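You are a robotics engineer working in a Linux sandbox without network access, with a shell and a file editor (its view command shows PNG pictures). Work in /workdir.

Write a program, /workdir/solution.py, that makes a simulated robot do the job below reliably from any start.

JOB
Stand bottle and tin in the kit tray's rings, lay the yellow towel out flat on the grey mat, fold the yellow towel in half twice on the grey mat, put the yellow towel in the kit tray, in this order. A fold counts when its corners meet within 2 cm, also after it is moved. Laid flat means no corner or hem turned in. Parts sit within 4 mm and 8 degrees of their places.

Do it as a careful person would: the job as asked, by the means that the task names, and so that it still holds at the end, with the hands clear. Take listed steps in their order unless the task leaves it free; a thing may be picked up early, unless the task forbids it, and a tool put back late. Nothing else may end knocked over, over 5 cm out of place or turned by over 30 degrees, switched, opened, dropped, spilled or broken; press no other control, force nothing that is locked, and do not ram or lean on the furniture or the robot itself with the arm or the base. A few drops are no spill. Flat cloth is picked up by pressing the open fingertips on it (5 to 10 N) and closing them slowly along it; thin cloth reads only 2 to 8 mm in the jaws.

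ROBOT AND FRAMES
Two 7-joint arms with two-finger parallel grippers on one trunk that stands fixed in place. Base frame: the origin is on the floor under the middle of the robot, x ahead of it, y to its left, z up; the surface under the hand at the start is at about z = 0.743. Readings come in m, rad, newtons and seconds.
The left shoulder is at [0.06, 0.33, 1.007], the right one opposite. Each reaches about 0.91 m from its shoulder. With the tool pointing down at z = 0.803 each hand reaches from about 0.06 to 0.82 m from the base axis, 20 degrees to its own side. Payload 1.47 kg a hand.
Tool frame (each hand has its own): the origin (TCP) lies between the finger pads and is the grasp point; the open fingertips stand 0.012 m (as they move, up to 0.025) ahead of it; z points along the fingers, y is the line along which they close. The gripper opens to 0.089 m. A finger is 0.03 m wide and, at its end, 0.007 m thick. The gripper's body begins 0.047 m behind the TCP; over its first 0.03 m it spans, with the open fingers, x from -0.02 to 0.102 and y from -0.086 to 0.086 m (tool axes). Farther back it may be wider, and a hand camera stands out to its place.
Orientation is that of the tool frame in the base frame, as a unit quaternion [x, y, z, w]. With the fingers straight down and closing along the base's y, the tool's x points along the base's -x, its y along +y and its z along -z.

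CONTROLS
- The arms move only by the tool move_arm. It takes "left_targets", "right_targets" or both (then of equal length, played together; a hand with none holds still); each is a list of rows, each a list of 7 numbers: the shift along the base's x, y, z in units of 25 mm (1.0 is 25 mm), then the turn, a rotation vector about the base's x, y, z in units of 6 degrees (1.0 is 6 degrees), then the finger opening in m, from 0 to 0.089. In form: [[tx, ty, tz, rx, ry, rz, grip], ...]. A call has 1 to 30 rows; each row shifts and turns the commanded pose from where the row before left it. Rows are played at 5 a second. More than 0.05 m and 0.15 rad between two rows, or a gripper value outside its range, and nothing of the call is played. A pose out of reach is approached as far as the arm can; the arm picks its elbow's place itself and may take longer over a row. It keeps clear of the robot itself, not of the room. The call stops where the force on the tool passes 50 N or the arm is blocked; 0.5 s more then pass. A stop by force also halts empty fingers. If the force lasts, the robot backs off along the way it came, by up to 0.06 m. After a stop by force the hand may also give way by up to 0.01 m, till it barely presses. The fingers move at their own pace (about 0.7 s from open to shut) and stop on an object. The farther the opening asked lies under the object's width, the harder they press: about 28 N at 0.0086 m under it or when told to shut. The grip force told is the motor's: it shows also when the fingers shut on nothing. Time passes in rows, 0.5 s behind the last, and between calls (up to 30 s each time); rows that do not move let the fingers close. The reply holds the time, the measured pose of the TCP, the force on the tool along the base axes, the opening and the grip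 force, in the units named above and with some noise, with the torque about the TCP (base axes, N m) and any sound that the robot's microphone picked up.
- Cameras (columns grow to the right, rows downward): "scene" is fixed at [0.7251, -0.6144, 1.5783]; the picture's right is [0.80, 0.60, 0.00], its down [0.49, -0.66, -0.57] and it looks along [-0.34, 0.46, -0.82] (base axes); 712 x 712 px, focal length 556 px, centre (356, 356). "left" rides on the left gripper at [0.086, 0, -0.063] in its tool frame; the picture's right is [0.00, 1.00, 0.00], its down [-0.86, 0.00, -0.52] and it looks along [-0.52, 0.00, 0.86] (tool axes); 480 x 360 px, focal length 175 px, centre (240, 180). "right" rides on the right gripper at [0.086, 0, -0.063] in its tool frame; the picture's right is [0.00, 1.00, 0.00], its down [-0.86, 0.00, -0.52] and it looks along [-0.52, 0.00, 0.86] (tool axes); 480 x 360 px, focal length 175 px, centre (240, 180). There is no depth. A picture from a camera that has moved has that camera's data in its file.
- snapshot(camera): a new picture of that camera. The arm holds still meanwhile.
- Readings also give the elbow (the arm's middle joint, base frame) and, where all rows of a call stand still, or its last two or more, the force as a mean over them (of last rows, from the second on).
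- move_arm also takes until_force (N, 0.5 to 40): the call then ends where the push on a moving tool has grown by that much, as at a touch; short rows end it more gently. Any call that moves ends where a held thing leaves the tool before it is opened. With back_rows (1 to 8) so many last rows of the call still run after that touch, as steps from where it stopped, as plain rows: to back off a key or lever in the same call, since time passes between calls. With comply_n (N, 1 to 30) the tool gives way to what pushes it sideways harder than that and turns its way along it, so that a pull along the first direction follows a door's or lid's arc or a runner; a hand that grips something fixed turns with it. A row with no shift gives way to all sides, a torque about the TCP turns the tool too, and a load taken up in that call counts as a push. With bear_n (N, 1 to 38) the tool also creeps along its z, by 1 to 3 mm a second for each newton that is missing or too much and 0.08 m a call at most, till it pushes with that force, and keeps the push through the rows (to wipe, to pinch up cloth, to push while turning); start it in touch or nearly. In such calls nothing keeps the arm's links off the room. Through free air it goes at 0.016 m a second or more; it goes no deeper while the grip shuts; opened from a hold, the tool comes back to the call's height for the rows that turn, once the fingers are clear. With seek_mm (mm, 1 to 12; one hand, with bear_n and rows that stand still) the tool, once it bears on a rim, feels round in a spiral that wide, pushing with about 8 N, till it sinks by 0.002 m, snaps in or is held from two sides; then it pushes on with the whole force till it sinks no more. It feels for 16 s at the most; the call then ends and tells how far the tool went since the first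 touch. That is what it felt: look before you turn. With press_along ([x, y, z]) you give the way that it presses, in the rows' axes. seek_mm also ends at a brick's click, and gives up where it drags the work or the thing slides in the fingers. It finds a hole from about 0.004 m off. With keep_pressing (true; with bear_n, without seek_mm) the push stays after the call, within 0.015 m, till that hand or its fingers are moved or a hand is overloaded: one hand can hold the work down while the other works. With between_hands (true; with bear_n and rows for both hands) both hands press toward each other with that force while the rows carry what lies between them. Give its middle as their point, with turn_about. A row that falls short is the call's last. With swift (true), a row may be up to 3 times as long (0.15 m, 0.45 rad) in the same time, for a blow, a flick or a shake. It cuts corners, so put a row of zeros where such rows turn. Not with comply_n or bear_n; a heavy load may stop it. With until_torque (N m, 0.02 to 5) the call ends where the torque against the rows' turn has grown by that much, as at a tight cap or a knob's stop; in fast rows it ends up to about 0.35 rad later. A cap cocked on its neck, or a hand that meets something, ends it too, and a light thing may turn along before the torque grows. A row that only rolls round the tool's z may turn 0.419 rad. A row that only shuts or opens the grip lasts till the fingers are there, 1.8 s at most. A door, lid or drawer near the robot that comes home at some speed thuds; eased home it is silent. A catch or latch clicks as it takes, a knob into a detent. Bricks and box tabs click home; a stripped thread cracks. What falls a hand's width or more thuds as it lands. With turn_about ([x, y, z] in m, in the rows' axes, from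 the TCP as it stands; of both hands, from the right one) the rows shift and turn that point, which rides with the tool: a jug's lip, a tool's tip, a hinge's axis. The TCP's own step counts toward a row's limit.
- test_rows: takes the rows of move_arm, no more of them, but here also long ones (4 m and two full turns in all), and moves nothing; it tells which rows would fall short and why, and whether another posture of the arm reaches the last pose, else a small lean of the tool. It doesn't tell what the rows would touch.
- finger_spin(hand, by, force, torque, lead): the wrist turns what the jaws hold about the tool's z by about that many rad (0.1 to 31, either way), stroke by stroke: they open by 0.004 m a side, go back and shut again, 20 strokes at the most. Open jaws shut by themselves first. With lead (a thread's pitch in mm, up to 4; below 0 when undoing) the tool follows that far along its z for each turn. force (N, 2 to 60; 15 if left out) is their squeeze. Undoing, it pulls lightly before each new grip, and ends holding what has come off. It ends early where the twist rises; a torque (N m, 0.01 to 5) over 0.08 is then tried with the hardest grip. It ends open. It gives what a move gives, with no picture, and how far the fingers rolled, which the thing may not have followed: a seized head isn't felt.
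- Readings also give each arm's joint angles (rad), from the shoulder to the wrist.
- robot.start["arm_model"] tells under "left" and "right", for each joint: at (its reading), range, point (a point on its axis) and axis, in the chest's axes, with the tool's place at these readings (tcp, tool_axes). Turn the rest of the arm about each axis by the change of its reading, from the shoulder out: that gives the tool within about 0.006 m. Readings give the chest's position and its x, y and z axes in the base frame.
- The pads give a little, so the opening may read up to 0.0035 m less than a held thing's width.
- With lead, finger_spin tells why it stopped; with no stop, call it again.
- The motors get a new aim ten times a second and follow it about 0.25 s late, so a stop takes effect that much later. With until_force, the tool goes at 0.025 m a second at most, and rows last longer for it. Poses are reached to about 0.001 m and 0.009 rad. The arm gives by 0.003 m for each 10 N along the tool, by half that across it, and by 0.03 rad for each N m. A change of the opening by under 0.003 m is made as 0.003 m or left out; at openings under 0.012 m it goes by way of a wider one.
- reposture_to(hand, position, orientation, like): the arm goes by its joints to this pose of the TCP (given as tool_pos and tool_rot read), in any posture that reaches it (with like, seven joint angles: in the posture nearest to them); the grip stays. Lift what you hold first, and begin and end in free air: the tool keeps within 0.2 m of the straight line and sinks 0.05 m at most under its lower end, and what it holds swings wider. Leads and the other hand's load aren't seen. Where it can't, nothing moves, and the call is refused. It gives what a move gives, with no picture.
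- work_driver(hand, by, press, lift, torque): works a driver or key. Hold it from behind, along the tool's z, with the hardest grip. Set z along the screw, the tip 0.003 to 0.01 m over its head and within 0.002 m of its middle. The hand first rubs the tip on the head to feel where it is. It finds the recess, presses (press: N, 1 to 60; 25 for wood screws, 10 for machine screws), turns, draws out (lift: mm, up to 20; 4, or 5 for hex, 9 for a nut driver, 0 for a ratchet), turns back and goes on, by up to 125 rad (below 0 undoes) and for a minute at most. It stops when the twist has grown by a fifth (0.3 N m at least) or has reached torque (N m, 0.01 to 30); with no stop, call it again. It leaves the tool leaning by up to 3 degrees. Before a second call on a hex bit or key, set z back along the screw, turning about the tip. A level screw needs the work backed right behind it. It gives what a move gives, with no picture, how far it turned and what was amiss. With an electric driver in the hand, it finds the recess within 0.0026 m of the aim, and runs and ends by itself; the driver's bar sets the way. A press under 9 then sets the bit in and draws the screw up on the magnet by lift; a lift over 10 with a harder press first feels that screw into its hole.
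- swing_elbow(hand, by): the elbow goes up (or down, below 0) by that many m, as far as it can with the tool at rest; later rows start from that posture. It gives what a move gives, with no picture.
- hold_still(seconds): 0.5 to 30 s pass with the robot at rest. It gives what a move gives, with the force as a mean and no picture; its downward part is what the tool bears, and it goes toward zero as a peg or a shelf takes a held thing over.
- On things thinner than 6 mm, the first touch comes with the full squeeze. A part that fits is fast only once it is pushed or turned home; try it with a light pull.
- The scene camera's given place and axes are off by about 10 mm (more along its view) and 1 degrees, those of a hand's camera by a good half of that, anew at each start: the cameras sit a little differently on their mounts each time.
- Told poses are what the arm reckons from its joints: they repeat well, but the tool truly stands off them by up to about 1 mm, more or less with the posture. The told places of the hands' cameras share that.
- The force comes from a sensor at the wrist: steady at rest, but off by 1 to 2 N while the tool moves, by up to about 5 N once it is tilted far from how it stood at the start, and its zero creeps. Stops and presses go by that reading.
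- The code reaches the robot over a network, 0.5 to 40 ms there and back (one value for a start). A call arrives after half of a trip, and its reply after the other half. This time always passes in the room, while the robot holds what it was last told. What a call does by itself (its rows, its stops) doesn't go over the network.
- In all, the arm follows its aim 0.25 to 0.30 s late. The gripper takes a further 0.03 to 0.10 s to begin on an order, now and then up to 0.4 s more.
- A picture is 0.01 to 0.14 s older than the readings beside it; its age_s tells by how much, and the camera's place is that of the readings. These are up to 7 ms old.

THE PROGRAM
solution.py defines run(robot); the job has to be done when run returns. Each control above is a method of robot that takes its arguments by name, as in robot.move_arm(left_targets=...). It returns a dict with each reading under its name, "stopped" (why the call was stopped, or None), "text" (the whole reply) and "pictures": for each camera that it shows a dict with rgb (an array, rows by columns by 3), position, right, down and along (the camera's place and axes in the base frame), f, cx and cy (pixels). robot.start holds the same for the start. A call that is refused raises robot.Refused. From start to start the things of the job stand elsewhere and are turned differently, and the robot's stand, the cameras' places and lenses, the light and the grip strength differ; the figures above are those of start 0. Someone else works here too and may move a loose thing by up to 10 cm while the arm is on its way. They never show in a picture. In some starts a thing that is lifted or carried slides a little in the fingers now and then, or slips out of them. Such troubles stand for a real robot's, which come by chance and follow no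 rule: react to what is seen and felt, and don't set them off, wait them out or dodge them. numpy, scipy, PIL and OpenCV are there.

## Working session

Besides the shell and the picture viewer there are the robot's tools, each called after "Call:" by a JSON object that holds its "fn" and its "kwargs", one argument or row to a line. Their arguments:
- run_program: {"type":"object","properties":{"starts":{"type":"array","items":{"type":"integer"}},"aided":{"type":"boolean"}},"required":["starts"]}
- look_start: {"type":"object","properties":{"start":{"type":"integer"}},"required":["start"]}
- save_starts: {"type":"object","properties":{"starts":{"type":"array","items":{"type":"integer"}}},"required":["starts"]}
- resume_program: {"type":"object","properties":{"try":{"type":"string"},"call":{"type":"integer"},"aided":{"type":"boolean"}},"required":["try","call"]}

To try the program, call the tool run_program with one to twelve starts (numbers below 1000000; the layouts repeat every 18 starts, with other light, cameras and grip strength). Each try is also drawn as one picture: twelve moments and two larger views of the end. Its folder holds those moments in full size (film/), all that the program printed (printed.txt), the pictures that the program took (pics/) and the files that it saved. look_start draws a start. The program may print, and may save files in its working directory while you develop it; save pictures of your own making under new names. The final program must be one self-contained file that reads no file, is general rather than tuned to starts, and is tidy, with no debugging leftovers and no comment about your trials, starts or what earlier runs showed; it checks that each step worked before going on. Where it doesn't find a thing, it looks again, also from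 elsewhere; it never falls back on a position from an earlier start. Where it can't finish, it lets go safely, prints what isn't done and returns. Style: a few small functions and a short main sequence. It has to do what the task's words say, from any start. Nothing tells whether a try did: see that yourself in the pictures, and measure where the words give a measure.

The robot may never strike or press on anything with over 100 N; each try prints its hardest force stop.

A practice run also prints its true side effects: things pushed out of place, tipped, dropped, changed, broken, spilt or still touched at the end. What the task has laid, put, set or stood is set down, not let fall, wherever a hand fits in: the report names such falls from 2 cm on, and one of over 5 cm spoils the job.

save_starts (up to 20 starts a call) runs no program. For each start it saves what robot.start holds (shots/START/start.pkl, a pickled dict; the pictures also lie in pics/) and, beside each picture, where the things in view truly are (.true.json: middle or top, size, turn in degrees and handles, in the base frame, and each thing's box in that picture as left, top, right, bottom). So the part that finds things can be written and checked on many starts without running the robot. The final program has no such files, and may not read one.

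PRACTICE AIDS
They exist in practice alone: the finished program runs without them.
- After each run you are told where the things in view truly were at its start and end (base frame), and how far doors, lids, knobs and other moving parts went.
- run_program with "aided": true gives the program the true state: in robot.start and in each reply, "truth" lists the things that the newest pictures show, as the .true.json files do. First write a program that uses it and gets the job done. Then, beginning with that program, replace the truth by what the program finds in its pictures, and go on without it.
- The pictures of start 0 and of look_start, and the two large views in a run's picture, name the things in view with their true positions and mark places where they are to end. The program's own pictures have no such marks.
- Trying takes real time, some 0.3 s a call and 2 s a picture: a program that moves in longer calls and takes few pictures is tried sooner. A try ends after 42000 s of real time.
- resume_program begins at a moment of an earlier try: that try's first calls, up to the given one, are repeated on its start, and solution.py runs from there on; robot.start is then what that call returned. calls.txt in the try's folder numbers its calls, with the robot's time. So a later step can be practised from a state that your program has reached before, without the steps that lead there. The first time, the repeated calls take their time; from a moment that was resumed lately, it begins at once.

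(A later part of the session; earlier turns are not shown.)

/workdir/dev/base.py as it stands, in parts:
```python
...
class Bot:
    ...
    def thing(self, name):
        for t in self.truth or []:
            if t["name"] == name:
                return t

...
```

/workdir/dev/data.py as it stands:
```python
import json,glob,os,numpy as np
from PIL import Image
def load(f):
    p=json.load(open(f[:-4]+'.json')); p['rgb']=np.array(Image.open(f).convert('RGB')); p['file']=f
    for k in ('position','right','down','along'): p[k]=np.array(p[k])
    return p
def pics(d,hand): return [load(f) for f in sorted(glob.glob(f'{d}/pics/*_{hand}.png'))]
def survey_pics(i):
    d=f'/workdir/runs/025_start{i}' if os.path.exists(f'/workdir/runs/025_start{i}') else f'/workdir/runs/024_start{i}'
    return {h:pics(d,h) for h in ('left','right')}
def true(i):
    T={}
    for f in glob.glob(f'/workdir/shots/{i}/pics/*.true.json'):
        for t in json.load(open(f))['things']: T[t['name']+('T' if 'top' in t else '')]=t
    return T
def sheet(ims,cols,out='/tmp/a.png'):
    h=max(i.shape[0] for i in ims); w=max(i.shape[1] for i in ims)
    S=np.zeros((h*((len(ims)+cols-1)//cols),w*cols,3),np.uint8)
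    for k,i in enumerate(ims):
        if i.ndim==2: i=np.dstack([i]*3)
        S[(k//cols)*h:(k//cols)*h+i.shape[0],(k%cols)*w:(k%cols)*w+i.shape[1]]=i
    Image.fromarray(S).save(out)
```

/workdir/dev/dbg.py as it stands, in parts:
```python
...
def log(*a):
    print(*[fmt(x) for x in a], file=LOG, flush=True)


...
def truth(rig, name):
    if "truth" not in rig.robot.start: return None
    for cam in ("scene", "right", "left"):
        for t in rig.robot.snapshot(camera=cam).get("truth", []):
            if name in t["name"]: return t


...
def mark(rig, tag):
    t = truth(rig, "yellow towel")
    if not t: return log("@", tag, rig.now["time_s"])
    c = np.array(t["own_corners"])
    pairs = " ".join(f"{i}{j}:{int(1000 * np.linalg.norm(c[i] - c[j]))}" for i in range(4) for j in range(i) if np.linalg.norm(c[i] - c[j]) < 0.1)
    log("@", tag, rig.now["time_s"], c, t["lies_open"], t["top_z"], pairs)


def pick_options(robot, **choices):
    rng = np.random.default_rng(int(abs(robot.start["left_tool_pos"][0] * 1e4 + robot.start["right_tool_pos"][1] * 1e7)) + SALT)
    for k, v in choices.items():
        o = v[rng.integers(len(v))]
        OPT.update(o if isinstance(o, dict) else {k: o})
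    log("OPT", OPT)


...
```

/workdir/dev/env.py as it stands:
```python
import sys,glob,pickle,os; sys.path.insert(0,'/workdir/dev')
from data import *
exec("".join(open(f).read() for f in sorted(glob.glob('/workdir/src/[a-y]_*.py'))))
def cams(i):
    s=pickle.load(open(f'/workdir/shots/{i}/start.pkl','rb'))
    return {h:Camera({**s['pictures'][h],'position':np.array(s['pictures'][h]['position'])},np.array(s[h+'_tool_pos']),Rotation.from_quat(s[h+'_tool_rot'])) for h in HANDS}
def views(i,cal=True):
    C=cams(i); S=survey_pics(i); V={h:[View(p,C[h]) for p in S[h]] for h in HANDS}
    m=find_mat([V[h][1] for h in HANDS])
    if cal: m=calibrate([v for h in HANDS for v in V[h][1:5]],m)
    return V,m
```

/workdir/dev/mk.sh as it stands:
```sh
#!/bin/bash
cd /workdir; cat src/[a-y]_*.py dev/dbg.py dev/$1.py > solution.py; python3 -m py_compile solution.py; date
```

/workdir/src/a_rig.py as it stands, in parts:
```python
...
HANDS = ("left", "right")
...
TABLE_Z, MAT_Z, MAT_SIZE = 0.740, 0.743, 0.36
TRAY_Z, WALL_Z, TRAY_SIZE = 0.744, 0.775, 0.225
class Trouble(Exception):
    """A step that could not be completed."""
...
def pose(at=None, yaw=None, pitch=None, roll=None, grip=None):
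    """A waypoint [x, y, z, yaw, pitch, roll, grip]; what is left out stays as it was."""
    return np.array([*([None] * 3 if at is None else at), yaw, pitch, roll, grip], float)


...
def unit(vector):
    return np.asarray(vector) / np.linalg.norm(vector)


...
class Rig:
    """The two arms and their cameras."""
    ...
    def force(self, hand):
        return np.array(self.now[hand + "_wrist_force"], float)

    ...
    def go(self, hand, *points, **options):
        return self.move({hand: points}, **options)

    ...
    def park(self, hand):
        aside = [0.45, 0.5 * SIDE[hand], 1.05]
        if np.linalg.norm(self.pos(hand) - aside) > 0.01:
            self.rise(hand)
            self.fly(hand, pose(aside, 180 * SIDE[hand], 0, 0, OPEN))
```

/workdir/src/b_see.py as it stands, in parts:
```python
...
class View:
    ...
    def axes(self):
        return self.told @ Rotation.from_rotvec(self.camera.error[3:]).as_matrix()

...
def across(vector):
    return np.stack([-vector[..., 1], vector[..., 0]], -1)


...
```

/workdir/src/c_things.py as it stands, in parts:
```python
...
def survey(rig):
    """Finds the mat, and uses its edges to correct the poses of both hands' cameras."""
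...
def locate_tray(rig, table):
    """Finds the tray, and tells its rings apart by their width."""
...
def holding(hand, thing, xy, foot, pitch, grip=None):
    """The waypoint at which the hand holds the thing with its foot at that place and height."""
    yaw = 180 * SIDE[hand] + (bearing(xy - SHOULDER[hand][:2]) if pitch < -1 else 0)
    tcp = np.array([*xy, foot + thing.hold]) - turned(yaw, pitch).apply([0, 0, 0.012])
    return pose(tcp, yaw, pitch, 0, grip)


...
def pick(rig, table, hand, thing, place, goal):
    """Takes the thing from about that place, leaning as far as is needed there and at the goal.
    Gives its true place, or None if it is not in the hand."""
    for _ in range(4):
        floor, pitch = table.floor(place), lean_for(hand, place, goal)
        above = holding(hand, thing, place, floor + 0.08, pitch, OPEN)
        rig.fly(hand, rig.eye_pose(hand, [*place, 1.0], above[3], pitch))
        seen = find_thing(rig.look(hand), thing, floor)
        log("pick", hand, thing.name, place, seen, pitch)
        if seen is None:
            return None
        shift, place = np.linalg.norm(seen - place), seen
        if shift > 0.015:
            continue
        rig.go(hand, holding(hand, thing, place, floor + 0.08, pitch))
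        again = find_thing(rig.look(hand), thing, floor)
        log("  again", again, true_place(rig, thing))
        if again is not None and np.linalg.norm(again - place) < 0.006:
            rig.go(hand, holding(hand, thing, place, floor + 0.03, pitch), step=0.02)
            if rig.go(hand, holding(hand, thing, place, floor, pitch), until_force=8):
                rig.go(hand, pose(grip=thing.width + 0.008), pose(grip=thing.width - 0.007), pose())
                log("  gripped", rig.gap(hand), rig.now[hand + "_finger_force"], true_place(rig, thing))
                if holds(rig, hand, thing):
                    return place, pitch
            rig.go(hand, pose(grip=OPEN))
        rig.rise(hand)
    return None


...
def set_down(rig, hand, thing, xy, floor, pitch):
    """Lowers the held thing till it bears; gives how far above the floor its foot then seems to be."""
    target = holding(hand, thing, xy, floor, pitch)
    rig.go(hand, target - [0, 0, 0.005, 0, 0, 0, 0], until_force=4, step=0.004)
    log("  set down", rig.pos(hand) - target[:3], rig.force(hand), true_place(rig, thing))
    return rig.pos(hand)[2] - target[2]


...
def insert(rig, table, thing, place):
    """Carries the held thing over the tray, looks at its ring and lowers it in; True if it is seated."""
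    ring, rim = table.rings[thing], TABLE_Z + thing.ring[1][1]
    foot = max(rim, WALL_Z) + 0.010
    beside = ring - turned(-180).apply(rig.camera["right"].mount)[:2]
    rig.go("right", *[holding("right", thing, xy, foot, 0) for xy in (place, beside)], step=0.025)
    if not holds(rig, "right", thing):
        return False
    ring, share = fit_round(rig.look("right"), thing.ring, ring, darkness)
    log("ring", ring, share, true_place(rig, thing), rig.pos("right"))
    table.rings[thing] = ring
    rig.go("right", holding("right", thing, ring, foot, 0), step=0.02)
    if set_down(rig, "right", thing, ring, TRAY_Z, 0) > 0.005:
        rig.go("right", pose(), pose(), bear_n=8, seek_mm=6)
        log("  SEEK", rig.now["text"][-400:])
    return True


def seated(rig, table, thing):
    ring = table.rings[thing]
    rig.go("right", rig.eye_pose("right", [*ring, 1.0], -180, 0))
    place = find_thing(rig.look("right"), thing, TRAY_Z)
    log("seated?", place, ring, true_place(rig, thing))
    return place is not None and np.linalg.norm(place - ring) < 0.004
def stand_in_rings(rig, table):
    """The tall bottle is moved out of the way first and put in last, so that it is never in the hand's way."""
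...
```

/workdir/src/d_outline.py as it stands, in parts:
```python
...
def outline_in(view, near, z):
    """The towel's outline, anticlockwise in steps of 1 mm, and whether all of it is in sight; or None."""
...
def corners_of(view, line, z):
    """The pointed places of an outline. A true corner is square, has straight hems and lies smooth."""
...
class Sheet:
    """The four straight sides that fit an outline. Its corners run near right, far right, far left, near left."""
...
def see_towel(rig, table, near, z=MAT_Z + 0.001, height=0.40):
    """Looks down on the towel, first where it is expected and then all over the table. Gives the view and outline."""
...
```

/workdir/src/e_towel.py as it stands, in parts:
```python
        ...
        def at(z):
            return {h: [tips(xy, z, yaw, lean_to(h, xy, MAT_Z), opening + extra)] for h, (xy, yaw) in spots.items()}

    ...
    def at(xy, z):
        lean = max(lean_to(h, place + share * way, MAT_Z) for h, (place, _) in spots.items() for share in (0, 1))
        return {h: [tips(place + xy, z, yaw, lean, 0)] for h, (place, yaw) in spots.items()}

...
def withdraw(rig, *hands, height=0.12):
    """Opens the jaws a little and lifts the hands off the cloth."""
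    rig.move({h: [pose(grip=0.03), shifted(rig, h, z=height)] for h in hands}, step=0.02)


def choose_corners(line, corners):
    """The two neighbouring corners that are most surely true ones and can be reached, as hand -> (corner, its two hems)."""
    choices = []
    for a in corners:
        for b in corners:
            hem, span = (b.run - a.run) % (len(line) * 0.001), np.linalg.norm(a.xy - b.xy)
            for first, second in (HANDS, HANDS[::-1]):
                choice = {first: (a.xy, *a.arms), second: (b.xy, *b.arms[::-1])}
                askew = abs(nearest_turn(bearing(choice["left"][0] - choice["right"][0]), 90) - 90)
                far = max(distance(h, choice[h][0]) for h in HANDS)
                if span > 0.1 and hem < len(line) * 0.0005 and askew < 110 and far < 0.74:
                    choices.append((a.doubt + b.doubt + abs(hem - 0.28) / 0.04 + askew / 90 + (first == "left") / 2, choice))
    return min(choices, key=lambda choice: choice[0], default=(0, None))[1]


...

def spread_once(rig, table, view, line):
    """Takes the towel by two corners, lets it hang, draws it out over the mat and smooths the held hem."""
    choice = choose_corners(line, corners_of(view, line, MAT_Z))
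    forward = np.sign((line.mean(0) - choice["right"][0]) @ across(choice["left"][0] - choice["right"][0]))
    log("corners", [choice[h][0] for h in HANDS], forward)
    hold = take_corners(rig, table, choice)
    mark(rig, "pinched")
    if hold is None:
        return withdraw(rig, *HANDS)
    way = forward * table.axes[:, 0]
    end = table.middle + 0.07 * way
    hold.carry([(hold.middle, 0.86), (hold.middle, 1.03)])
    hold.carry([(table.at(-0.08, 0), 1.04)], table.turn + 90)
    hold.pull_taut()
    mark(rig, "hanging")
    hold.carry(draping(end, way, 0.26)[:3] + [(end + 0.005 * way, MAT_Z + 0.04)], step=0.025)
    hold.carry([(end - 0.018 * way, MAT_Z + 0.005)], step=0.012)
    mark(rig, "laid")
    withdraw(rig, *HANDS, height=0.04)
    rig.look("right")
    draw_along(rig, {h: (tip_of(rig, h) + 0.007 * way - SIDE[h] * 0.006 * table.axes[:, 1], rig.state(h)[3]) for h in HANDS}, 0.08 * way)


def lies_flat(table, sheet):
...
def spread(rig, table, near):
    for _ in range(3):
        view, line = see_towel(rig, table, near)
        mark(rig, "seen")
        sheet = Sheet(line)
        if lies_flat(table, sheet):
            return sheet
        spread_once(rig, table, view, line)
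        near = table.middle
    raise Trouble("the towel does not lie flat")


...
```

View /tmp/a.png

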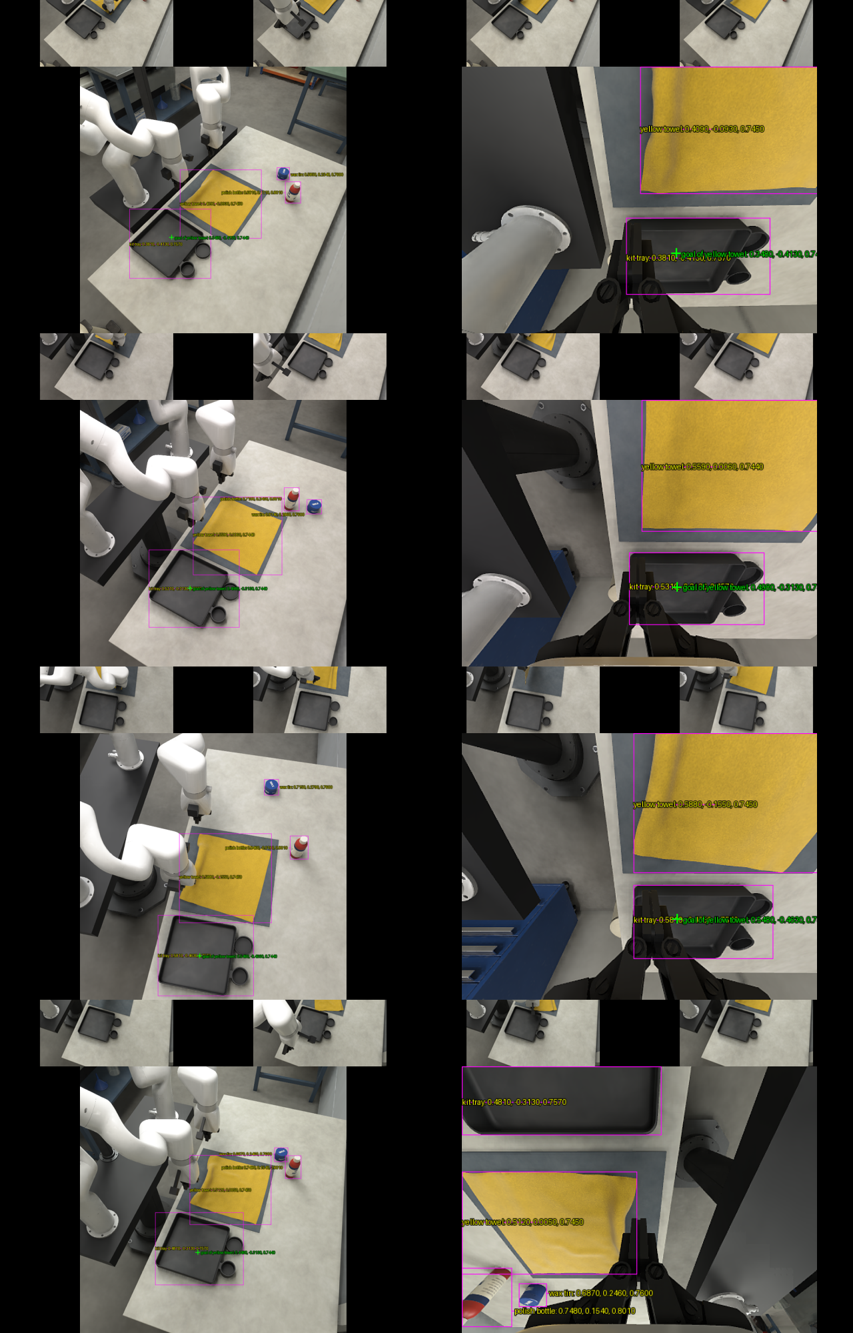

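```bash
cd /workdir && python3 - <<'E'
import re
p='src/e_towel.py'; s=open(p).read()
s=s.replace('''def choose_corners(line, corners):
    """The two neighbouring corners that are most surely true ones and can be reached, as hand -> (corner, its two hems)."""
    choices = []''','''def choose_corners(line, corners, crumpled):
    """The two neighbouring corners that are most surely true ones and can be reached, as hand -> (corner, its two hems),
    and the hand that is ahead on the outline. The hem that was last held, and so is crumpled, is shunned."""
    choices = []''')
s=s.replace('''                    choices.append((a.doubt + b.doubt + abs(hem - 0.28) / 0.04 + askew / 90 + (first == "left") / 2, choice))
    return min(choices, key=lambda choice: choice[0], default=(0, None))[1]''','''                    forward = 1 if first == "right" else -1
                    doubt = a.doubt + b.doubt + abs(hem - 0.28) / 0.04 + askew / 90 + 4 * (forward == crumpled) - forward / 4
                    choices.append((doubt, choice, forward))
    return min(choices, key=lambda choice: choice[0], default=(0, None, 0))[1:]''')
s=s.replace('''def spread_once(rig, table, view, line):''','''def spread_once(rig, table, view, line, crumpled):''')
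s=s.replace('''    choice = choose_corners(line, corners_of(view, line, MAT_Z))
    forward = np.sign((line.mean(0) - choice["right"][0]) @ across(choice["left"][0] - choice["right"][0]))
''','''    choice, forward = choose_corners(line, corners_of(view, line, MAT_Z), crumpled)
    if choice is None:
        raise Trouble("no corners")
''')
s=s.replace('''        return withdraw(rig, *HANDS)
    way = forward * table.axes[:, 0]
    end = table.middle + 0.07 * way''','''        withdraw(rig, *HANDS)
        return crumpled
    way = forward * table.axes[:, 0]
    end = table.middle + 0.08 * way''')
s=s.replace('''for h in HANDS}, 0.08 * way)
''','''for h in HANDS}, 0.08 * way)
    return forward
''')
s=s.replace('''    for _ in range(3):
        view, line = see_towel(rig, table, near)
        mark(rig, "seen")''','''    crumpled = 0
    for attempt in range(6):
        view, line = see_towel(rig, table, near)
        mark(rig, "seen")''')
s=s.replace('''        spread_once(rig, table, view, line)
        near = table.middle''','''        if attempt == 5:
            break
        crumpled = spread_once(rig, table, view, line, crumpled)
        near = table.middle''')
open(p,'w').write(s)

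p='src/c_things.py'; s=open(p).read()
s=s.replace("pose(grip=thing.width - 0.007)","pose(grip=thing.width - 0.013)")
s=s.replace('''    rig.go("right", holding("right", thing, ring, foot, 0), step=0.02)
    if set_down(rig, "right", thing, ring, TRAY_Z, 0) > 0.005:
        rig.go("right", pose(), pose(), bear_n=8, seek_mm=6)
        log("  SEEK", rig.now["text"][-400:])
    return True''','''    rig.go("right", holding("right", thing, ring, foot, 0), step=0.02)
    for _ in range(5):
        rig.go("right", holding("right", thing, ring, rim + 0.005, 0), pose(), pose(), step=0.01)
        free = np.array(rig.now["right_ft_torque"])
        if set_down(rig, "right", thing, ring, TRAY_Z, 0) < 0.007:
            return True
        rig.go("right", pose(), pose())
        tilt = (np.array(rig.now["right_ft_torque"]) - free)[:2]
        log("  RIM", tilt, rig.force("right"), ring, truth(rig, "kit tray")["centre"])
        rig.go("right", holding("right", thing, ring, rim + 0.005, 0))
        ring = ring - 0.002 * unit(across(tilt))
    return False''')
open(p,'w').write(s)
E
cat > dev/m3.py <<'E'
def run(robot):
    rig = Rig(robot)
    pick_options(robot, bite=[0.02])
    try:
        table = survey(rig)
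        log("mat", table.middle, table.turn, truth(rig, "kit tray")["centre"])
        try:
            stand_in_rings(rig, table)
        except Trouble as e:
            log("TROUBLE", e); print("TROUBLE", e)
            rig.park("right")
            if table.tray is None:
                rig.park("left"); locate_tray(rig, table)
        log("===== spread")
        sheet = spread(rig, table, table.at(-0.05, 0.3))
        for step, near in ((fold_across, (-0.05, 0)), (fold_along, (-0.02, 0.02)), (drag_to_tray, (-0.047, -0.318))):
            log("=====", step.__name__)
            step(rig, table, sheet)
            sheet = Sheet(see_towel(rig, table, table.at(*near), MAT_Z + 0.004, 0.3)[1])
            mark(rig, "RESULT")
            log("sheet", sheet.corners, sheet.size, sheet.flaw)
    except Trouble as e:
        print("TROUBLE", e)
E
python3 - <<'E'
exec(open('/workdir/dev/env.py').read())
T=true(0); print(T.keys()); print(T['kit tray'] if 'kit tray' in T else '')
# check sign convention of forward
for i in (0,2,7):
    V,m=views(i); v=V['left'][1]
    t=true(i)['yellow towel']
    line,w=outline_in(v,np.array(t['centre'][:2]),MAT_Z)
    ch,f=choose_corners(line,corners_of(v,line,MAT_Z),0)
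    print(f, np.sign((line.mean(0) - ch["right"][0]) @ across(ch["left"][0] - ch["right"][0])))
E
dev/mk.sh m3
```

```text
dict_keys(['polish bottle', 'wax tin', 'yellow towel', 'grey matT', 'kit trayT', 'kit tray'])
{'name': 'kit tray', 'centre': [0.381, -0.413, 0.757], 'size': [0.225, 0.29, 0.035], 'yaw': -90.0, 'tilt': 0, 'foot_top_z': [0.74, 0.775], 'box': [0, 150, 7, 168]}
1 1.0
1 1.0
1 1.0
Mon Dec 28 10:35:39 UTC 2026
```

Call:
{"fn": "run_program", "kwargs": {
  "starts": [0,1,2,3,4,6,7,9],
  "aided": true
}}

```text
start 0: the program crashed; ended at 43 s after 30 calls; force stops 0; side effects: none; picture: runs/056_start0/film.png
truly, at the start (base frame, m): polish bottle middle [0.681, 0.111, 0.801], turned -45.0 degrees; wax tin middle [0.585, 0.234, 0.76], turned -76.0 degrees; yellow towel middle [0.304, 0.205, 0.758], its own corners [[0.215, 0.309, 0.759], [0.288, 0.253, 0.741], [0.276, 0.049, 0.744], [0.428, 0.167, 0.741]], 32% lying open; grey mat top [0.395, -0.095, 0.743], turned -90.0 degrees; kit tray top [0.348, -0.413, 0.744], turned -90.0 degrees; kit tray middle [0.381, -0.413, 0.757], turned -90.0 degrees
truly, at the end (base frame, m): polish bottle middle [0.681, 0.111, 0.801], turned -45.0 degrees; wax tin middle [0.585, 0.234, 0.76], turned -76.0 degrees; yellow towel middle [0.304, 0.205, 0.758], its own corners [[0.215, 0.309, 0.759], [0.288, 0.253, 0.741], [0.276, 0.049, 0.744], [0.428, 0.167, 0.741]], 32% lying open; grey mat top [0.395, -0.095, 0.743], turned -90.0 degrees; kit tray top [0.348, -0.413, 0.744], turned -90.0 degrees; kit tray middle [0.381, -0.413, 0.757], turned -90.0 degrees
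Traceback (most recent call last):
  File "solution.py", line 1031, in run
    log("mat", table.middle, table.turn, truth(rig, "kit tray")["centre"])
                                         ~~~~~~~~~~~~~~~~~~~~~~^^^^^^^^^^
KeyError: 'centre'

start 1: the program crashed; ended at 45 s after 30 calls; force stops 0; side effects: none; picture: runs/056_start1/film.png
truly, at the start (base frame, m): polish bottle middle [0.513, 0.303, 0.801], turned 85.0 degrees; wax tin middle [0.767, 0.144, 0.76], turned -64.0 degrees; yellow towel middle [0.395, 0.305, 0.756], its own corners [[0.327, 0.399, 0.751], [0.398, 0.33, 0.741], [0.296, 0.213, 0.741], [0.468, 0.221, 0.741]], 26% lying open; grey mat top [0.445, -0.045, 0.743], turned -90.0 degrees; kit tray top [0.398, -0.363, 0.744], turned -90.0 degrees; kit tray middle [0.43, -0.363, 0.757], turned -90.0 degrees
truly, at the end (base frame, m): polish bottle middle [0.513, 0.303, 0.801], turned 85.0 degrees; wax tin middle [0.767, 0.144, 0.76], turned -64.0 degrees; yellow towel middle [0.395, 0.305, 0.756], its own corners [[0.327, 0.399, 0.751], [0.398, 0.33, 0.741], [0.296, 0.213, 0.741], [0.468, 0.221, 0.741]], 26% lying open; grey mat top [0.445, -0.045, 0.743], turned -90.0 degrees; kit tray top [0.398, -0.363, 0.744], turned -90.0 degrees; kit tray middle [0.43, -0.363, 0.757], turned -90.0 degrees
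Traceback (most recent call last):
  File "solution.py", line 1031, in run
    log("mat", table.middle, table.turn, truth(rig, "kit tray")["centre"])
                                         ~~~~~~~~~~~~~~~~~~~~~~^^^^^^^^^^
KeyError: 'centre'

start 2: the program crashed; ended at 45 s after 30 calls; force stops 0; side effects: none; picture: runs/056_start2/film.png
truly, at the start (base frame, m): polish bottle middle [0.691, 0.237, 0.801], turned 76.0 degrees; wax tin middle [0.814, 0.286, 0.76], turned 43.0 degrees; yellow towel middle [0.453, 0.32, 0.755], its own corners [[0.361, 0.393, 0.741], [0.436, 0.34, 0.741], [0.409, 0.173, 0.764], [0.578, 0.328, 0.745]], 35% lying open; grey mat top [0.545, 0.005, 0.743], turned -90.0 degrees; kit tray top [0.498, -0.313, 0.744], turned -90.0 degrees; kit tray middle [0.531, -0.313, 0.757], turned -90.0 degrees
truly, at the end (base frame, m): polish bottle middle [0.691, 0.237, 0.801], turned 76.0 degrees; wax tin middle [0.814, 0.286, 0.76], turned 43.0 degrees; yellow towel middle [0.453, 0.32, 0.755], its own corners [[0.361, 0.393, 0.741], [0.436, 0.34, 0.741], [0.409, 0.173, 0.764], [0.578, 0.328, 0.745]], 35% lying open; grey mat top [0.545, 0.005, 0.743], turned -90.0 degrees; kit tray top [0.498, -0.313, 0.744], turned -90.0 degrees; kit tray middle [0.531, -0.313, 0.757], turned -90.0 degrees
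Traceback (most recent call last):
  File "solution.py", line 1031, in run
    log("mat", table.middle, table.turn, truth(rig, "kit tray")["centre"])
                                         ~~~~~~~~~~~~~~~~~~~~~~^^^^^^^^^^
KeyError: 'centre'

start 3: the program crashed; ended at 44 s after 30 calls; force stops 0; side effects: none; picture: runs/056_start3/film.png
truly, at the start (base frame, m): polish bottle middle [0.846, -0.016, 0.801], turned 137.0 degrees; wax tin middle [0.715, 0.279, 0.76], turned -62.0 degrees; yellow towel middle [0.551, 0.187, 0.758], its own corners [[0.512, 0.303, 0.741], [0.544, 0.19, 0.741], [0.454, 0.096, 0.741], [0.655, 0.164, 0.741]], 31% lying open; grey mat top [0.595, -0.145, 0.743], turned -90.0 degrees; kit tray top [0.548, -0.463, 0.744], turned -90.0 degrees; kit tray middle [0.581, -0.463, 0.757], turned -90.0 degrees
truly, at the end (base frame, m): polish bottle middle [0.846, -0.016, 0.801], turned 137.0 degrees; wax tin middle [0.715, 0.279, 0.76], turned -62.0 degrees; yellow towel middle [0.551, 0.187, 0.758], its own corners [[0.512, 0.303, 0.741], [0.544, 0.19, 0.741], [0.454, 0.096, 0.741], [0.655, 0.164, 0.741]], 31% lying open; grey mat top [0.595, -0.145, 0.743], turned -90.0 degrees; kit tray top [0.548, -0.463, 0.744], turned -90.0 degrees; kit tray middle [0.581, -0.463, 0.757], turned -90.0 degrees
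Traceback (most recent call last):
  File "solution.py", line 1031, in run
    log("mat", table.middle, table.turn, truth(rig, "kit tray")["centre"])
                                         ~~~~~~~~~~~~~~~~~~~~~~^^^^^^^^^^
KeyError: 'centre'

start 4: the program crashed; ended at 42 s after 30 calls; force stops 0; side effects: none; picture: runs/056_start4/film.png
truly, at the start (base frame, m): polish bottle middle [0.745, 0.206, 0.801], turned 35.0 degrees; wax tin middle [0.652, 0.274, 0.76], turned -24.0 degrees; yellow towel middle [0.459, 0.233, 0.76], its own corners [[0.39, 0.331, 0.745], [0.451, 0.253, 0.741], [0.365, 0.117, 0.745], [0.566, 0.243, 0.741]], 32% lying open; grey mat top [0.545, -0.045, 0.743], turned -90.0 degrees; kit tray top [0.498, -0.363, 0.744], turned -90.0 degrees; kit tray middle [0.53, -0.363, 0.757], turned -90.0 degrees
truly, at the end (base frame, m): polish bottle middle [0.745, 0.206, 0.801], turned 35.0 degrees; wax tin middle [0.652, 0.274, 0.76], turned -24.0 degrees; yellow towel middle [0.459, 0.233, 0.76], its own corners [[0.39, 0.331, 0.745], [0.451, 0.253, 0.741], [0.365, 0.117, 0.745], [0.566, 0.243, 0.741]], 32% lying open; grey mat top [0.545, -0.045, 0.743], turned -90.0 degrees; kit tray top [0.498, -0.363, 0.744], turned -90.0 degrees; kit tray middle [0.53, -0.363, 0.757], turned -90.0 degrees
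Traceback (most recent call last):
  File "solution.py", line 1031, in run
    log("mat", table.middle, table.turn, truth(rig, "kit tray")["centre"])
                                         ~~~~~~~~~~~~~~~~~~~~~~^^^^^^^^^^
KeyError: 'centre'

start 6: the program crashed; ended at 46 s after 30 calls; force stops 0; side effects: none; picture: runs/056_start6/film.png
truly, at the start (base frame, m): polish bottle middle [0.773, 0.082, 0.801], turned -170.0 degrees; wax tin middle [0.69, 0.185, 0.76], turned 98.0 degrees; yellow towel middle [0.523, 0.149, 0.757], its own corners [[0.465, 0.263, 0.752], [0.515, 0.179, 0.741], [0.451, 0.023, 0.778], [0.638, 0.136, 0.741]], 32% lying open; grey mat top [0.595, -0.145, 0.743], turned -90.0 degrees; kit tray top [0.548, -0.463, 0.744], turned -90.0 degrees; kit tray middle [0.581, -0.463, 0.757], turned -90.0 degrees
truly, at the end (base frame, m): polish bottle middle [0.773, 0.082, 0.801], turned -170.0 degrees; wax tin middle [0.69, 0.185, 0.76], turned 98.0 degrees; yellow towel middle [0.523, 0.149, 0.757], its own corners [[0.465, 0.263, 0.752], [0.515, 0.179, 0.741], [0.451, 0.023, 0.778], [0.638, 0.136, 0.741]], 32% lying open; grey mat top [0.595, -0.145, 0.743], turned -90.0 degrees; kit tray top [0.548, -0.463, 0.744], turned -90.0 degrees; kit tray middle [0.581, -0.463, 0.757], turned -90.0 degrees
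Traceback (most recent call last):
  File "solution.py", line 1031, in run
    log("mat", table.middle, table.turn, truth(rig, "kit tray")["centre"])
                                         ~~~~~~~~~~~~~~~~~~~~~~^^^^^^^^^^
KeyError: 'centre'

start 7: the program crashed; ended at 43 s after 30 calls; force stops 0; side effects: none; picture: runs/056_start7/film.png
truly, at the start (base frame, m): polish bottle middle [0.748, 0.154, 0.801], turned 49.0 degrees; wax tin middle [0.687, 0.246, 0.76], turned 42.0 degrees; yellow towel middle [0.399, 0.289, 0.759], its own corners [[0.367, 0.412, 0.746], [0.408, 0.316, 0.741], [0.297, 0.175, 0.746], [0.462, 0.195, 0.741]], 28% lying open; grey mat top [0.495, 0.005, 0.743], turned -90.0 degrees; kit tray top [0.448, -0.313, 0.744], turned -90.0 degrees; kit tray middle [0.481, -0.313, 0.757], turned -90.0 degrees
truly, at the end (base frame, m): polish bottle middle [0.748, 0.154, 0.801], turned 49.0 degrees; wax tin middle [0.687, 0.246, 0.76], turned 42.0 degrees; yellow towel middle [0.399, 0.289, 0.759], its own corners [[0.367, 0.412, 0.746], [0.408, 0.316, 0.741], [0.297, 0.175, 0.746], [0.462, 0.195, 0.741]], 28% lying open; grey mat top [0.495, 0.005, 0.743], turned -90.0 degrees; kit tray top [0.448, -0.313, 0.744], turned -90.0 degrees; kit tray middle [0.481, -0.313, 0.757], turned -90.0 degrees
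Traceback (most recent call last):
  File "solution.py", line 1031, in run
    log("mat", table.middle, table.turn, truth(rig, "kit tray")["centre"])
                                         ~~~~~~~~~~~~~~~~~~~~~~^^^^^^^^^^
KeyError: 'centre'

start 9: the program crashed; ended at 41 s after 30 calls; force stops 0; side effects: none; picture: runs/056_start9/film.png
truly, at the start (base frame, m): polish bottle middle [0.6, 0.387, 0.801], turned -93.0 degrees; wax tin middle [0.655, 0.302, 0.76], turned -116.0 degrees; yellow towel middle [0.461, 0.377, 0.756], its own corners [[0.405, 0.49, 0.752], [0.448, 0.404, 0.741], [0.35, 0.267, 0.741], [0.557, 0.339, 0.742]], 34% lying open; grey mat top [0.495, 0.055, 0.743], turned -90.0 degrees; kit tray top [0.448, -0.263, 0.744], turned -90.0 degrees; kit tray middle [0.481, -0.263, 0.757], turned -90.0 degrees
truly, at the end (base frame, m): polish bottle middle [0.6, 0.387, 0.801], turned -93.0 degrees; wax tin middle [0.655, 0.302, 0.76], turned -116.0 degrees; yellow towel middle [0.461, 0.377, 0.756], its own corners [[0.405, 0.49, 0.752], [0.448, 0.404, 0.741], [0.35, 0.267, 0.741], [0.557, 0.339, 0.742]], 34% lying open; grey mat top [0.495, 0.055, 0.743], turned -90.0 degrees; kit tray top [0.448, -0.263, 0.744], turned -90.0 degrees; kit tray middle [0.481, -0.263, 0.757], turned -90.0 degrees
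Traceback (most recent call last):
  File "solution.py", line 1031, in run
    log("mat", table.middle, table.turn, truth(rig, "kit tray")["centre"])
                                         ~~~~~~~~~~~~~~~~~~~~~~^^^^^^^^^^
KeyError: 'centre'
```

```bash
cd /workdir && sed -i 's/truth(rig, "kit tray")\["centre"\]/tray_truth(rig)/' dev/m3.py src/c_things.py && cat >> dev/dbg.py <<'E'


def tray_truth(rig):
    t = truth(rig, "kit tray")
    return t and [t.get("top", t.get("centre")), t.get("yaw")]
E
dev/mk.sh m3
```

```text
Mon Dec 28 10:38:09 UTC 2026
```

Call:
{"fn": "run_program", "kwargs": {
  "starts": [0,1,2,3,4,6,7,9],
  "aided": true
}}

```text
start 0: the program ran to its end; ended at 467 s after 347 calls; force stops 0; side effects: none; picture: runs/057_start0/film.png
truly, at the start (base frame, m): polish bottle middle [0.681, 0.111, 0.801], turned -45.0 degrees; wax tin middle [0.585, 0.234, 0.76], turned -76.0 degrees; yellow towel middle [0.304, 0.205, 0.758], its own corners [[0.215, 0.309, 0.759], [0.288, 0.253, 0.741], [0.276, 0.049, 0.744], [0.428, 0.167, 0.741]], 32% lying open; grey mat top [0.395, -0.095, 0.743], turned -90.0 degrees; kit tray top [0.348, -0.413, 0.744], turned -90.0 degrees; kit tray middle [0.381, -0.413, 0.757], turned -90.0 degrees
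truly, at the end (base frame, m): polish bottle middle [0.493, -0.457, 0.805], turned -37.0 degrees; wax tin middle [0.493, -0.358, 0.764], turned -77.0 degrees; yellow towel middle [0.373, -0.096, 0.745], its own corners [[0.232, 0.053, 0.744], [0.243, -0.234, 0.752], [0.477, -0.244, 0.744], [0.493, 0.049, 0.744]], 86% lying open; grey mat top [0.395, -0.095, 0.743], turned -90.0 degrees; kit tray top [0.348, -0.413, 0.744], turned -90.0 degrees; kit tray middle [0.381, -0.413, 0.757], turned -90.0 degrees
TROUBLE the towel does not lie flat

start 1: the program ran to its end; ended at 461 s after 365 calls; force stops 0; side effects: none; picture: runs/057_start1/film.png
truly, at the start (base frame, m): polish bottle middle [0.513, 0.303, 0.801], turned 85.0 degrees; wax tin middle [0.767, 0.144, 0.76], turned -64.0 degrees; yellow towel middle [0.395, 0.305, 0.756], its own corners [[0.327, 0.399, 0.751], [0.398, 0.33, 0.741], [0.296, 0.213, 0.741], [0.468, 0.221, 0.741]], 26% lying open; grey mat top [0.445, -0.045, 0.743], turned -90.0 degrees; kit tray top [0.398, -0.363, 0.744], turned -90.0 degrees; kit tray middle [0.43, -0.363, 0.757], turned -90.0 degrees
truly, at the end (base frame, m): polish bottle middle [0.585, 0.331, 0.762], turned 96.0 degrees; wax tin middle [0.767, 0.144, 0.76], turned -64.0 degrees; yellow towel middle [0.411, -0.355, 0.75], its own corners [[0.325, -0.31, 0.745], [0.371, -0.291, 0.745], [0.35, -0.262, 0.745], [0.354, -0.258, 0.748]], 30% lying open; grey mat top [0.445, -0.045, 0.743], turned -90.0 degrees; kit tray top [0.398, -0.363, 0.744], turned -90.0 degrees; kit tray middle [0.431, -0.363, 0.757], turned -90.0 degrees
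TROUBLE the bottle could not be brought to the mat

start 2: the program ran to its end; ended at 468 s after 328 calls; force stops 0; side effects: none; picture: runs/057_start2/film.png
truly, at the start (base frame, m): polish bottle middle [0.691, 0.237, 0.801], turned 76.0 degrees; wax tin middle [0.814, 0.286, 0.76], turned 43.0 degrees; yellow towel middle [0.453, 0.32, 0.755], its own corners [[0.361, 0.393, 0.741], [0.436, 0.34, 0.741], [0.409, 0.173, 0.764], [0.578, 0.328, 0.745]], 35% lying open; grey mat top [0.545, 0.005, 0.743], turned -90.0 degrees; kit tray top [0.498, -0.313, 0.744], turned -90.0 degrees; kit tray middle [0.531, -0.313, 0.757], turned -90.0 degrees
truly, at the end (base frame, m): polish bottle middle [0.454, -0.027, 0.765], turned 109.0 degrees; wax tin middle [0.643, -0.256, 0.764], turned 59.0 degrees; yellow towel middle [0.514, 0.022, 0.754], its own corners [[0.399, -0.126, 0.744], [0.68, -0.095, 0.744], [0.624, 0.188, 0.744], [0.39, 0.135, 0.744]], 85% lying open; grey mat top [0.545, 0.005, 0.743], turned -90.0 degrees; kit tray top [0.498, -0.313, 0.744], turned -90.0 degrees; kit tray middle [0.531, -0.313, 0.757], turned -90.0 degrees
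TROUBLE the bottle is lost
TROUBLE the towel does not lie flat

start 3: the program ran to its end; ended at 403 s after 303 calls; force stops 0; side effects: none; picture: runs/057_start3/film.png
truly, at the start (base frame, m): polish bottle middle [0.846, -0.016, 0.801], turned 137.0 degrees; wax tin middle [0.715, 0.279, 0.76], turned -62.0 degrees; yellow towel middle [0.551, 0.187, 0.758], its own corners [[0.512, 0.303, 0.741], [0.544, 0.19, 0.741], [0.454, 0.096, 0.741], [0.655, 0.164, 0.741]], 31% lying open; grey mat top [0.595, -0.145, 0.743], turned -90.0 degrees; kit tray top [0.548, -0.463, 0.744], turned -90.0 degrees; kit tray middle [0.581, -0.463, 0.757], turned -90.0 degrees
truly, at the end (base frame, m): polish bottle middle [0.694, -0.504, 0.805], turned 120.0 degrees; wax tin middle [0.693, -0.402, 0.764], turned -93.0 degrees; yellow towel middle [0.561, -0.428, 0.758], its own corners [[0.508, -0.376, 0.745], [0.476, -0.417, 0.748], [0.62, -0.319, 0.759], [0.574, -0.311, 0.744]], 36% lying open; grey mat top [0.595, -0.145, 0.743], turned -90.0 degrees; kit tray top [0.548, -0.461, 0.744], turned -89.0 degrees; kit tray middle [0.58, -0.46, 0.757], turned -89.0 degrees

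start 4: the program ran to its end; ended at 513 s after 365 calls; force stops 0; side effects: none; picture: runs/057_start4/film.png
truly, at the start (base frame, m): polish bottle middle [0.745, 0.206, 0.801], turned 35.0 degrees; wax tin middle [0.652, 0.274, 0.76], turned -24.0 degrees; yellow towel middle [0.459, 0.233, 0.76], its own corners [[0.39, 0.331, 0.745], [0.451, 0.253, 0.741], [0.365, 0.117, 0.745], [0.566, 0.243, 0.741]], 32% lying open; grey mat top [0.545, -0.045, 0.743], turned -90.0 degrees; kit tray top [0.498, -0.363, 0.744], turned -90.0 degrees; kit tray middle [0.53, -0.363, 0.757], turned -90.0 degrees
truly, at the end (base frame, m): wax tin middle [0.641, -0.308, 0.764], turned -56.0 degrees; yellow towel middle [0.526, -0.045, 0.754], its own corners [[0.382, 0.094, 0.744], [0.382, -0.182, 0.745], [0.669, -0.192, 0.744], [0.672, 0.098, 0.744]], 91% lying open; grey mat top [0.545, -0.045, 0.743], turned -90.0 degrees; kit tray top [0.497, -0.363, 0.744], turned -90.0 degrees; kit tray middle [0.53, -0.363, 0.757], turned -90.0 degrees
TROUBLE the tin is not in its ring
TROUBLE the towel does not lie flat

start 6: the program ran to its end; ended at 298 s after 232 calls; force stops 1, the hardest at 50 N; side effects: none; picture: runs/057_start6/film.png
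truly, at the start (base frame, m): polish bottle middle [0.773, 0.082, 0.801], turned -170.0 degrees; wax tin middle [0.69, 0.185, 0.76], turned 98.0 degrees; yellow towel middle [0.523, 0.149, 0.757], its own corners [[0.465, 0.263, 0.752], [0.515, 0.179, 0.741], [0.451, 0.023, 0.778], [0.638, 0.136, 0.741]], 32% lying open; grey mat top [0.595, -0.145, 0.743], turned -90.0 degrees; kit tray top [0.548, -0.463, 0.744], turned -90.0 degrees; kit tray middle [0.581, -0.463, 0.757], turned -90.0 degrees
truly, at the end (base frame, m): polish bottle middle [0.616, -0.256, 0.765], turned 100.0 degrees; wax tin middle [0.612, -0.38, 0.76], turned 81.0 degrees; yellow towel middle [0.592, -0.333, 0.755], its own corners [[0.475, -0.401, 0.741], [0.609, -0.336, 0.751], [0.696, -0.404, 0.741], [0.708, -0.283, 0.744]], 33% lying open; grey mat top [0.595, -0.145, 0.743], turned -90.0 degrees; kit tray top [0.538, -0.521, 0.744], turned -96.0 degrees; kit tray middle [0.57, -0.525, 0.757], turned -96.0 degrees
TROUBLE the tin is not in its ring
TROUBLE no corners

start 7: the program ran to its end; ended at 370 s after 256 calls; force stops 0; side effects: none; picture: runs/057_start7/film.png
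truly, at the start (base frame, m): polish bottle middle [0.748, 0.154, 0.801], turned 49.0 degrees; wax tin middle [0.687, 0.246, 0.76], turned 42.0 degrees; yellow towel middle [0.399, 0.289, 0.759], its own corners [[0.367, 0.412, 0.746], [0.408, 0.316, 0.741], [0.297, 0.175, 0.746], [0.462, 0.195, 0.741]], 28% lying open; grey mat top [0.495, 0.005, 0.743], turned -90.0 degrees; kit tray top [0.448, -0.313, 0.744], turned -90.0 degrees; kit tray middle [0.481, -0.313, 0.757], turned -90.0 degrees
truly, at the end (base frame, m): polish bottle middle [0.595, -0.358, 0.805], turned 11.0 degrees; wax tin middle [0.594, -0.258, 0.764], turned 41.0 degrees; yellow towel middle [0.47, -0.279, 0.76], its own corners [[0.373, -0.24, 0.745], [0.385, -0.267, 0.745], [0.577, -0.198, 0.743], [0.483, -0.171, 0.744]], 37% lying open; grey mat top [0.495, 0.005, 0.743], turned -90.0 degrees; kit tray top [0.448, -0.313, 0.744], turned -90.0 degrees; kit tray middle [0.481, -0.313, 0.757], turned -90.0 degrees

start 9: the program ran to its end; ended at 498 s after 371 calls; force stops 0; side effects: none; picture: runs/057_start9/film.png
truly, at the start (base frame, m): polish bottle middle [0.6, 0.387, 0.801], turned -93.0 degrees; wax tin middle [0.655, 0.302, 0.76], turned -116.0 degrees; yellow towel middle [0.461, 0.377, 0.756], its own corners [[0.405, 0.49, 0.752], [0.448, 0.404, 0.741], [0.35, 0.267, 0.741], [0.557, 0.339, 0.742]], 34% lying open; grey mat top [0.495, 0.055, 0.743], turned -90.0 degrees; kit tray top [0.448, -0.263, 0.744], turned -90.0 degrees; kit tray middle [0.481, -0.263, 0.757], turned -90.0 degrees
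truly, at the end (base frame, m): polish bottle middle [0.593, -0.307, 0.805], turned -92.0 degrees; wax tin middle [0.594, -0.206, 0.764], turned -124.0 degrees; yellow towel middle [0.502, 0.055, 0.745], its own corners [[0.651, 0.206, 0.744], [0.353, 0.198, 0.744], [0.351, -0.093, 0.744], [0.647, -0.088, 0.752]], 100% lying open; grey mat top [0.495, 0.055, 0.743], turned -90.0 degrees; kit tray top [0.448, -0.263, 0.744], turned -90.0 degrees; kit tray middle [0.481, -0.263, 0.757], turned -90.0 degrees
TROUBLE the towel does not lie flat
```

```bash
cd /workdir; for s in 1 2 4 6; do echo == $s; sed '/===== spread/,$d' runs/057_start$s/log.txt | grep -v '^OPT\|^  again' | cut -c1-200; done
```

```text
== 1
mat [.4448 -.0451] .0139 [[.398 -.363 .744] -90.0]
pick left bottle [.5124 .3023] [.5126 .3028] -.
pick left bottle [.5126 .3028] [.5127 .3029] -.
pick left bottle [.5127 .3029] [.5126 .303] -.
pick left bottle [.5126 .303] [.5128 .303] -.
pick left bottle [.5123 .3026] [.5128 .3033] -.
pick left bottle [.5128 .3033] [.5125 .303] -.
pick left bottle [.5125 .303] [.5127 .3031] -.
pick left bottle [.5127 .3031] [.5126 .3032] -.
pick left bottle [.5124 .3027] [.5128 .3031] -.
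pick left bottle [.5128 .3031] [.5128 .3029] -.
pick left bottle [.5128 .3029] [.5127 .3032] -.
pick left bottle [.5127 .3032] [.5127 .303] -.
pick left bottle [.5122 .3024] [.5126 .3029] -.
pick left bottle [.5126 .3029] [.5128 .303] -.
pick left bottle [.5128 .303] [.5126 .303] -.
pick left bottle [.5126 .303] [.5127 .303] -.
TROUBLE the bottle could not be brought to the mat
tray [.4036 -.3633 .] [[.5473 -.4067] [.5484 -.3099]] [[.6833 .3333] [.2833 .5833]]
== 2
mat [.5446 .0051] -.0035 [[.498 -.313 .744] -90.0]
pick left bottle [.6901 .2364] [.6912 .2359] -.
  gripped .0424 26.4 [true [.691 .236] .74 0]
  via [.5779 .1055] .118
  set down [-.0014 .0002 .0188] [-.6 .7 .6] [true [.49 -.019] .737 39]
pick left tin [.814 .2863] [.8144 .2855] -16.6
  gripped .0548 25.9 [true [.814 .286] .74 0]
  via [.7245 .1603] .1987
   !! stop 82.6 stopped in row 5 (left hand): the held thing left the tool; the commanded pose is now the measured one
  LOST [true [.794 .232] .74 0]
pick left tin [.7939 .2317] [.7945 .2311] -13.0
  gripped .0544 26.0 [true [.794 .231] .74 0]
  via [.7146 .1331] .2043
  set down [.0003 .0008 -.0007] [-.1 .1 .3] [true [.635 .036] .743 0]
tray [.4982 -.3125 .] [[.6441 -.3568] [.6435 -.2594]] [[.6167 .4] [.2833 .6333]]
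pick right tin [.6346 .0351] [.6347 .0362] -.1756
  gripped .054 25.7 [true [.635 .036] .743 0]
ring [.6429 -.2569] .5167 [true [.556 -.258] .785 0] [.5564 -.2576 .827]
  set down [. .0004 -.0001] [.3 -.7 .] [true [.643 -.256] .744 0]
seated? [.6438 -.2555] [.6429 -.2569] [true [.643 -.256] .744 0]
pick right bottle [.4646 -.0249] None -.
TROUBLE the bottle is lost
== 4
mat [.5442 -.0447] .0875 [[.498 -.363 .744] -90.0]
pick left bottle [.7441 .2062] [.7454 .2056] -3.3
  gripped .0424 27.8 [true [.745 .207] .74 0]
  via [.6048 .0654] .0878
  set down [-.0005 .0002 -.0012] [. .2 .] [true [.464 -.074] .743 0]
pick left tin [.6506 .2736] [.6518 .2729] -.
  gripped .0549 27.1 [true [.652 .273] .74 0]
  via [.643 .1292] .0891
  set down [.0003 -.0008 .0006] [.5 -.2 .2] [true [.635 -.015] .743 0]
tray [.4991 -.3625 .] [[.6451 -.4062] [.6438 -.309]] [[.7667 .45] [.2833 .6833]]
pick right tin [.6342 -.0145] [.6349 -.0138] -.
  gripped .042 . [true [.658 .069] .743 0]
pick right tin [.6349 -.0138] None -.
pick right tin [.6574 .0723] [.6584 .0705] -8.6
  gripped .054 27.9 [true [.658 .069] .743 0]
ring [.6453 -.3065] .3667 [true [.555 -.309] .78 9] [.5576 -.3081 .8272]
  set down [.0001 -.0001 .0067] [.6 -.1 -1.2] [true [.643 -.308] .746 8]
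seated? [.6419 -.304] [.6453 -.3065] [true [.641 -.308] .744 0]
pick right tin [.6396 -.3144] None -.
pick right tin [.6416 -.3122] None -.
TROUBLE the tin is not in its ring
== 6
mat [.5946 -.143] .527 [[.548 -.463 .744] -90.0]
pick left bottle [.7699 .0833] [.7704 .0833] -15.5
  gripped .0422 28.0 [true [.773 .081] .74 0]
  via [.6427 -.0452] .1081
  set down [.0002 .0002 .0004] [.8 .1 .6] [true [.517 -.176] .743 0]
pick left tin [.6875 .1866] [.6877 .1864] -19.5
  gripped .0547 27.4 [true [.69 .186] .74 0]
  via [.716 .0371] .0655
  set down [.0004 -.0009 -.0009] [.4 -.3 .6] [true [.686 -.115] .743 0]
tray [.5493 -.462 .] [[.6953 -.5047] [.6944 -.4078]] [[.7833 .4] [.2667 .6333]]
pick right tin [.6843 -.1121] [.6858 -.1131] -.
  gripped .0541 27.8 [true [.686 -.114] .743 0]
   !! stop 109.3 stopped in row 15 (right hand): the held thing left the tool; the commanded pose is now the measured one
seated? None [.6944 -.4078] [true [.612 -.38] .74 0]
pick right tin [.6145 -.3817] None -.
pick right tin [.6119 -.3803] [.511 -.1367] -.
pick right tin [.511 -.1367] None -.
pick right tin [.612 -.3804] None -.
TROUBLE the tin is not in its ring
```

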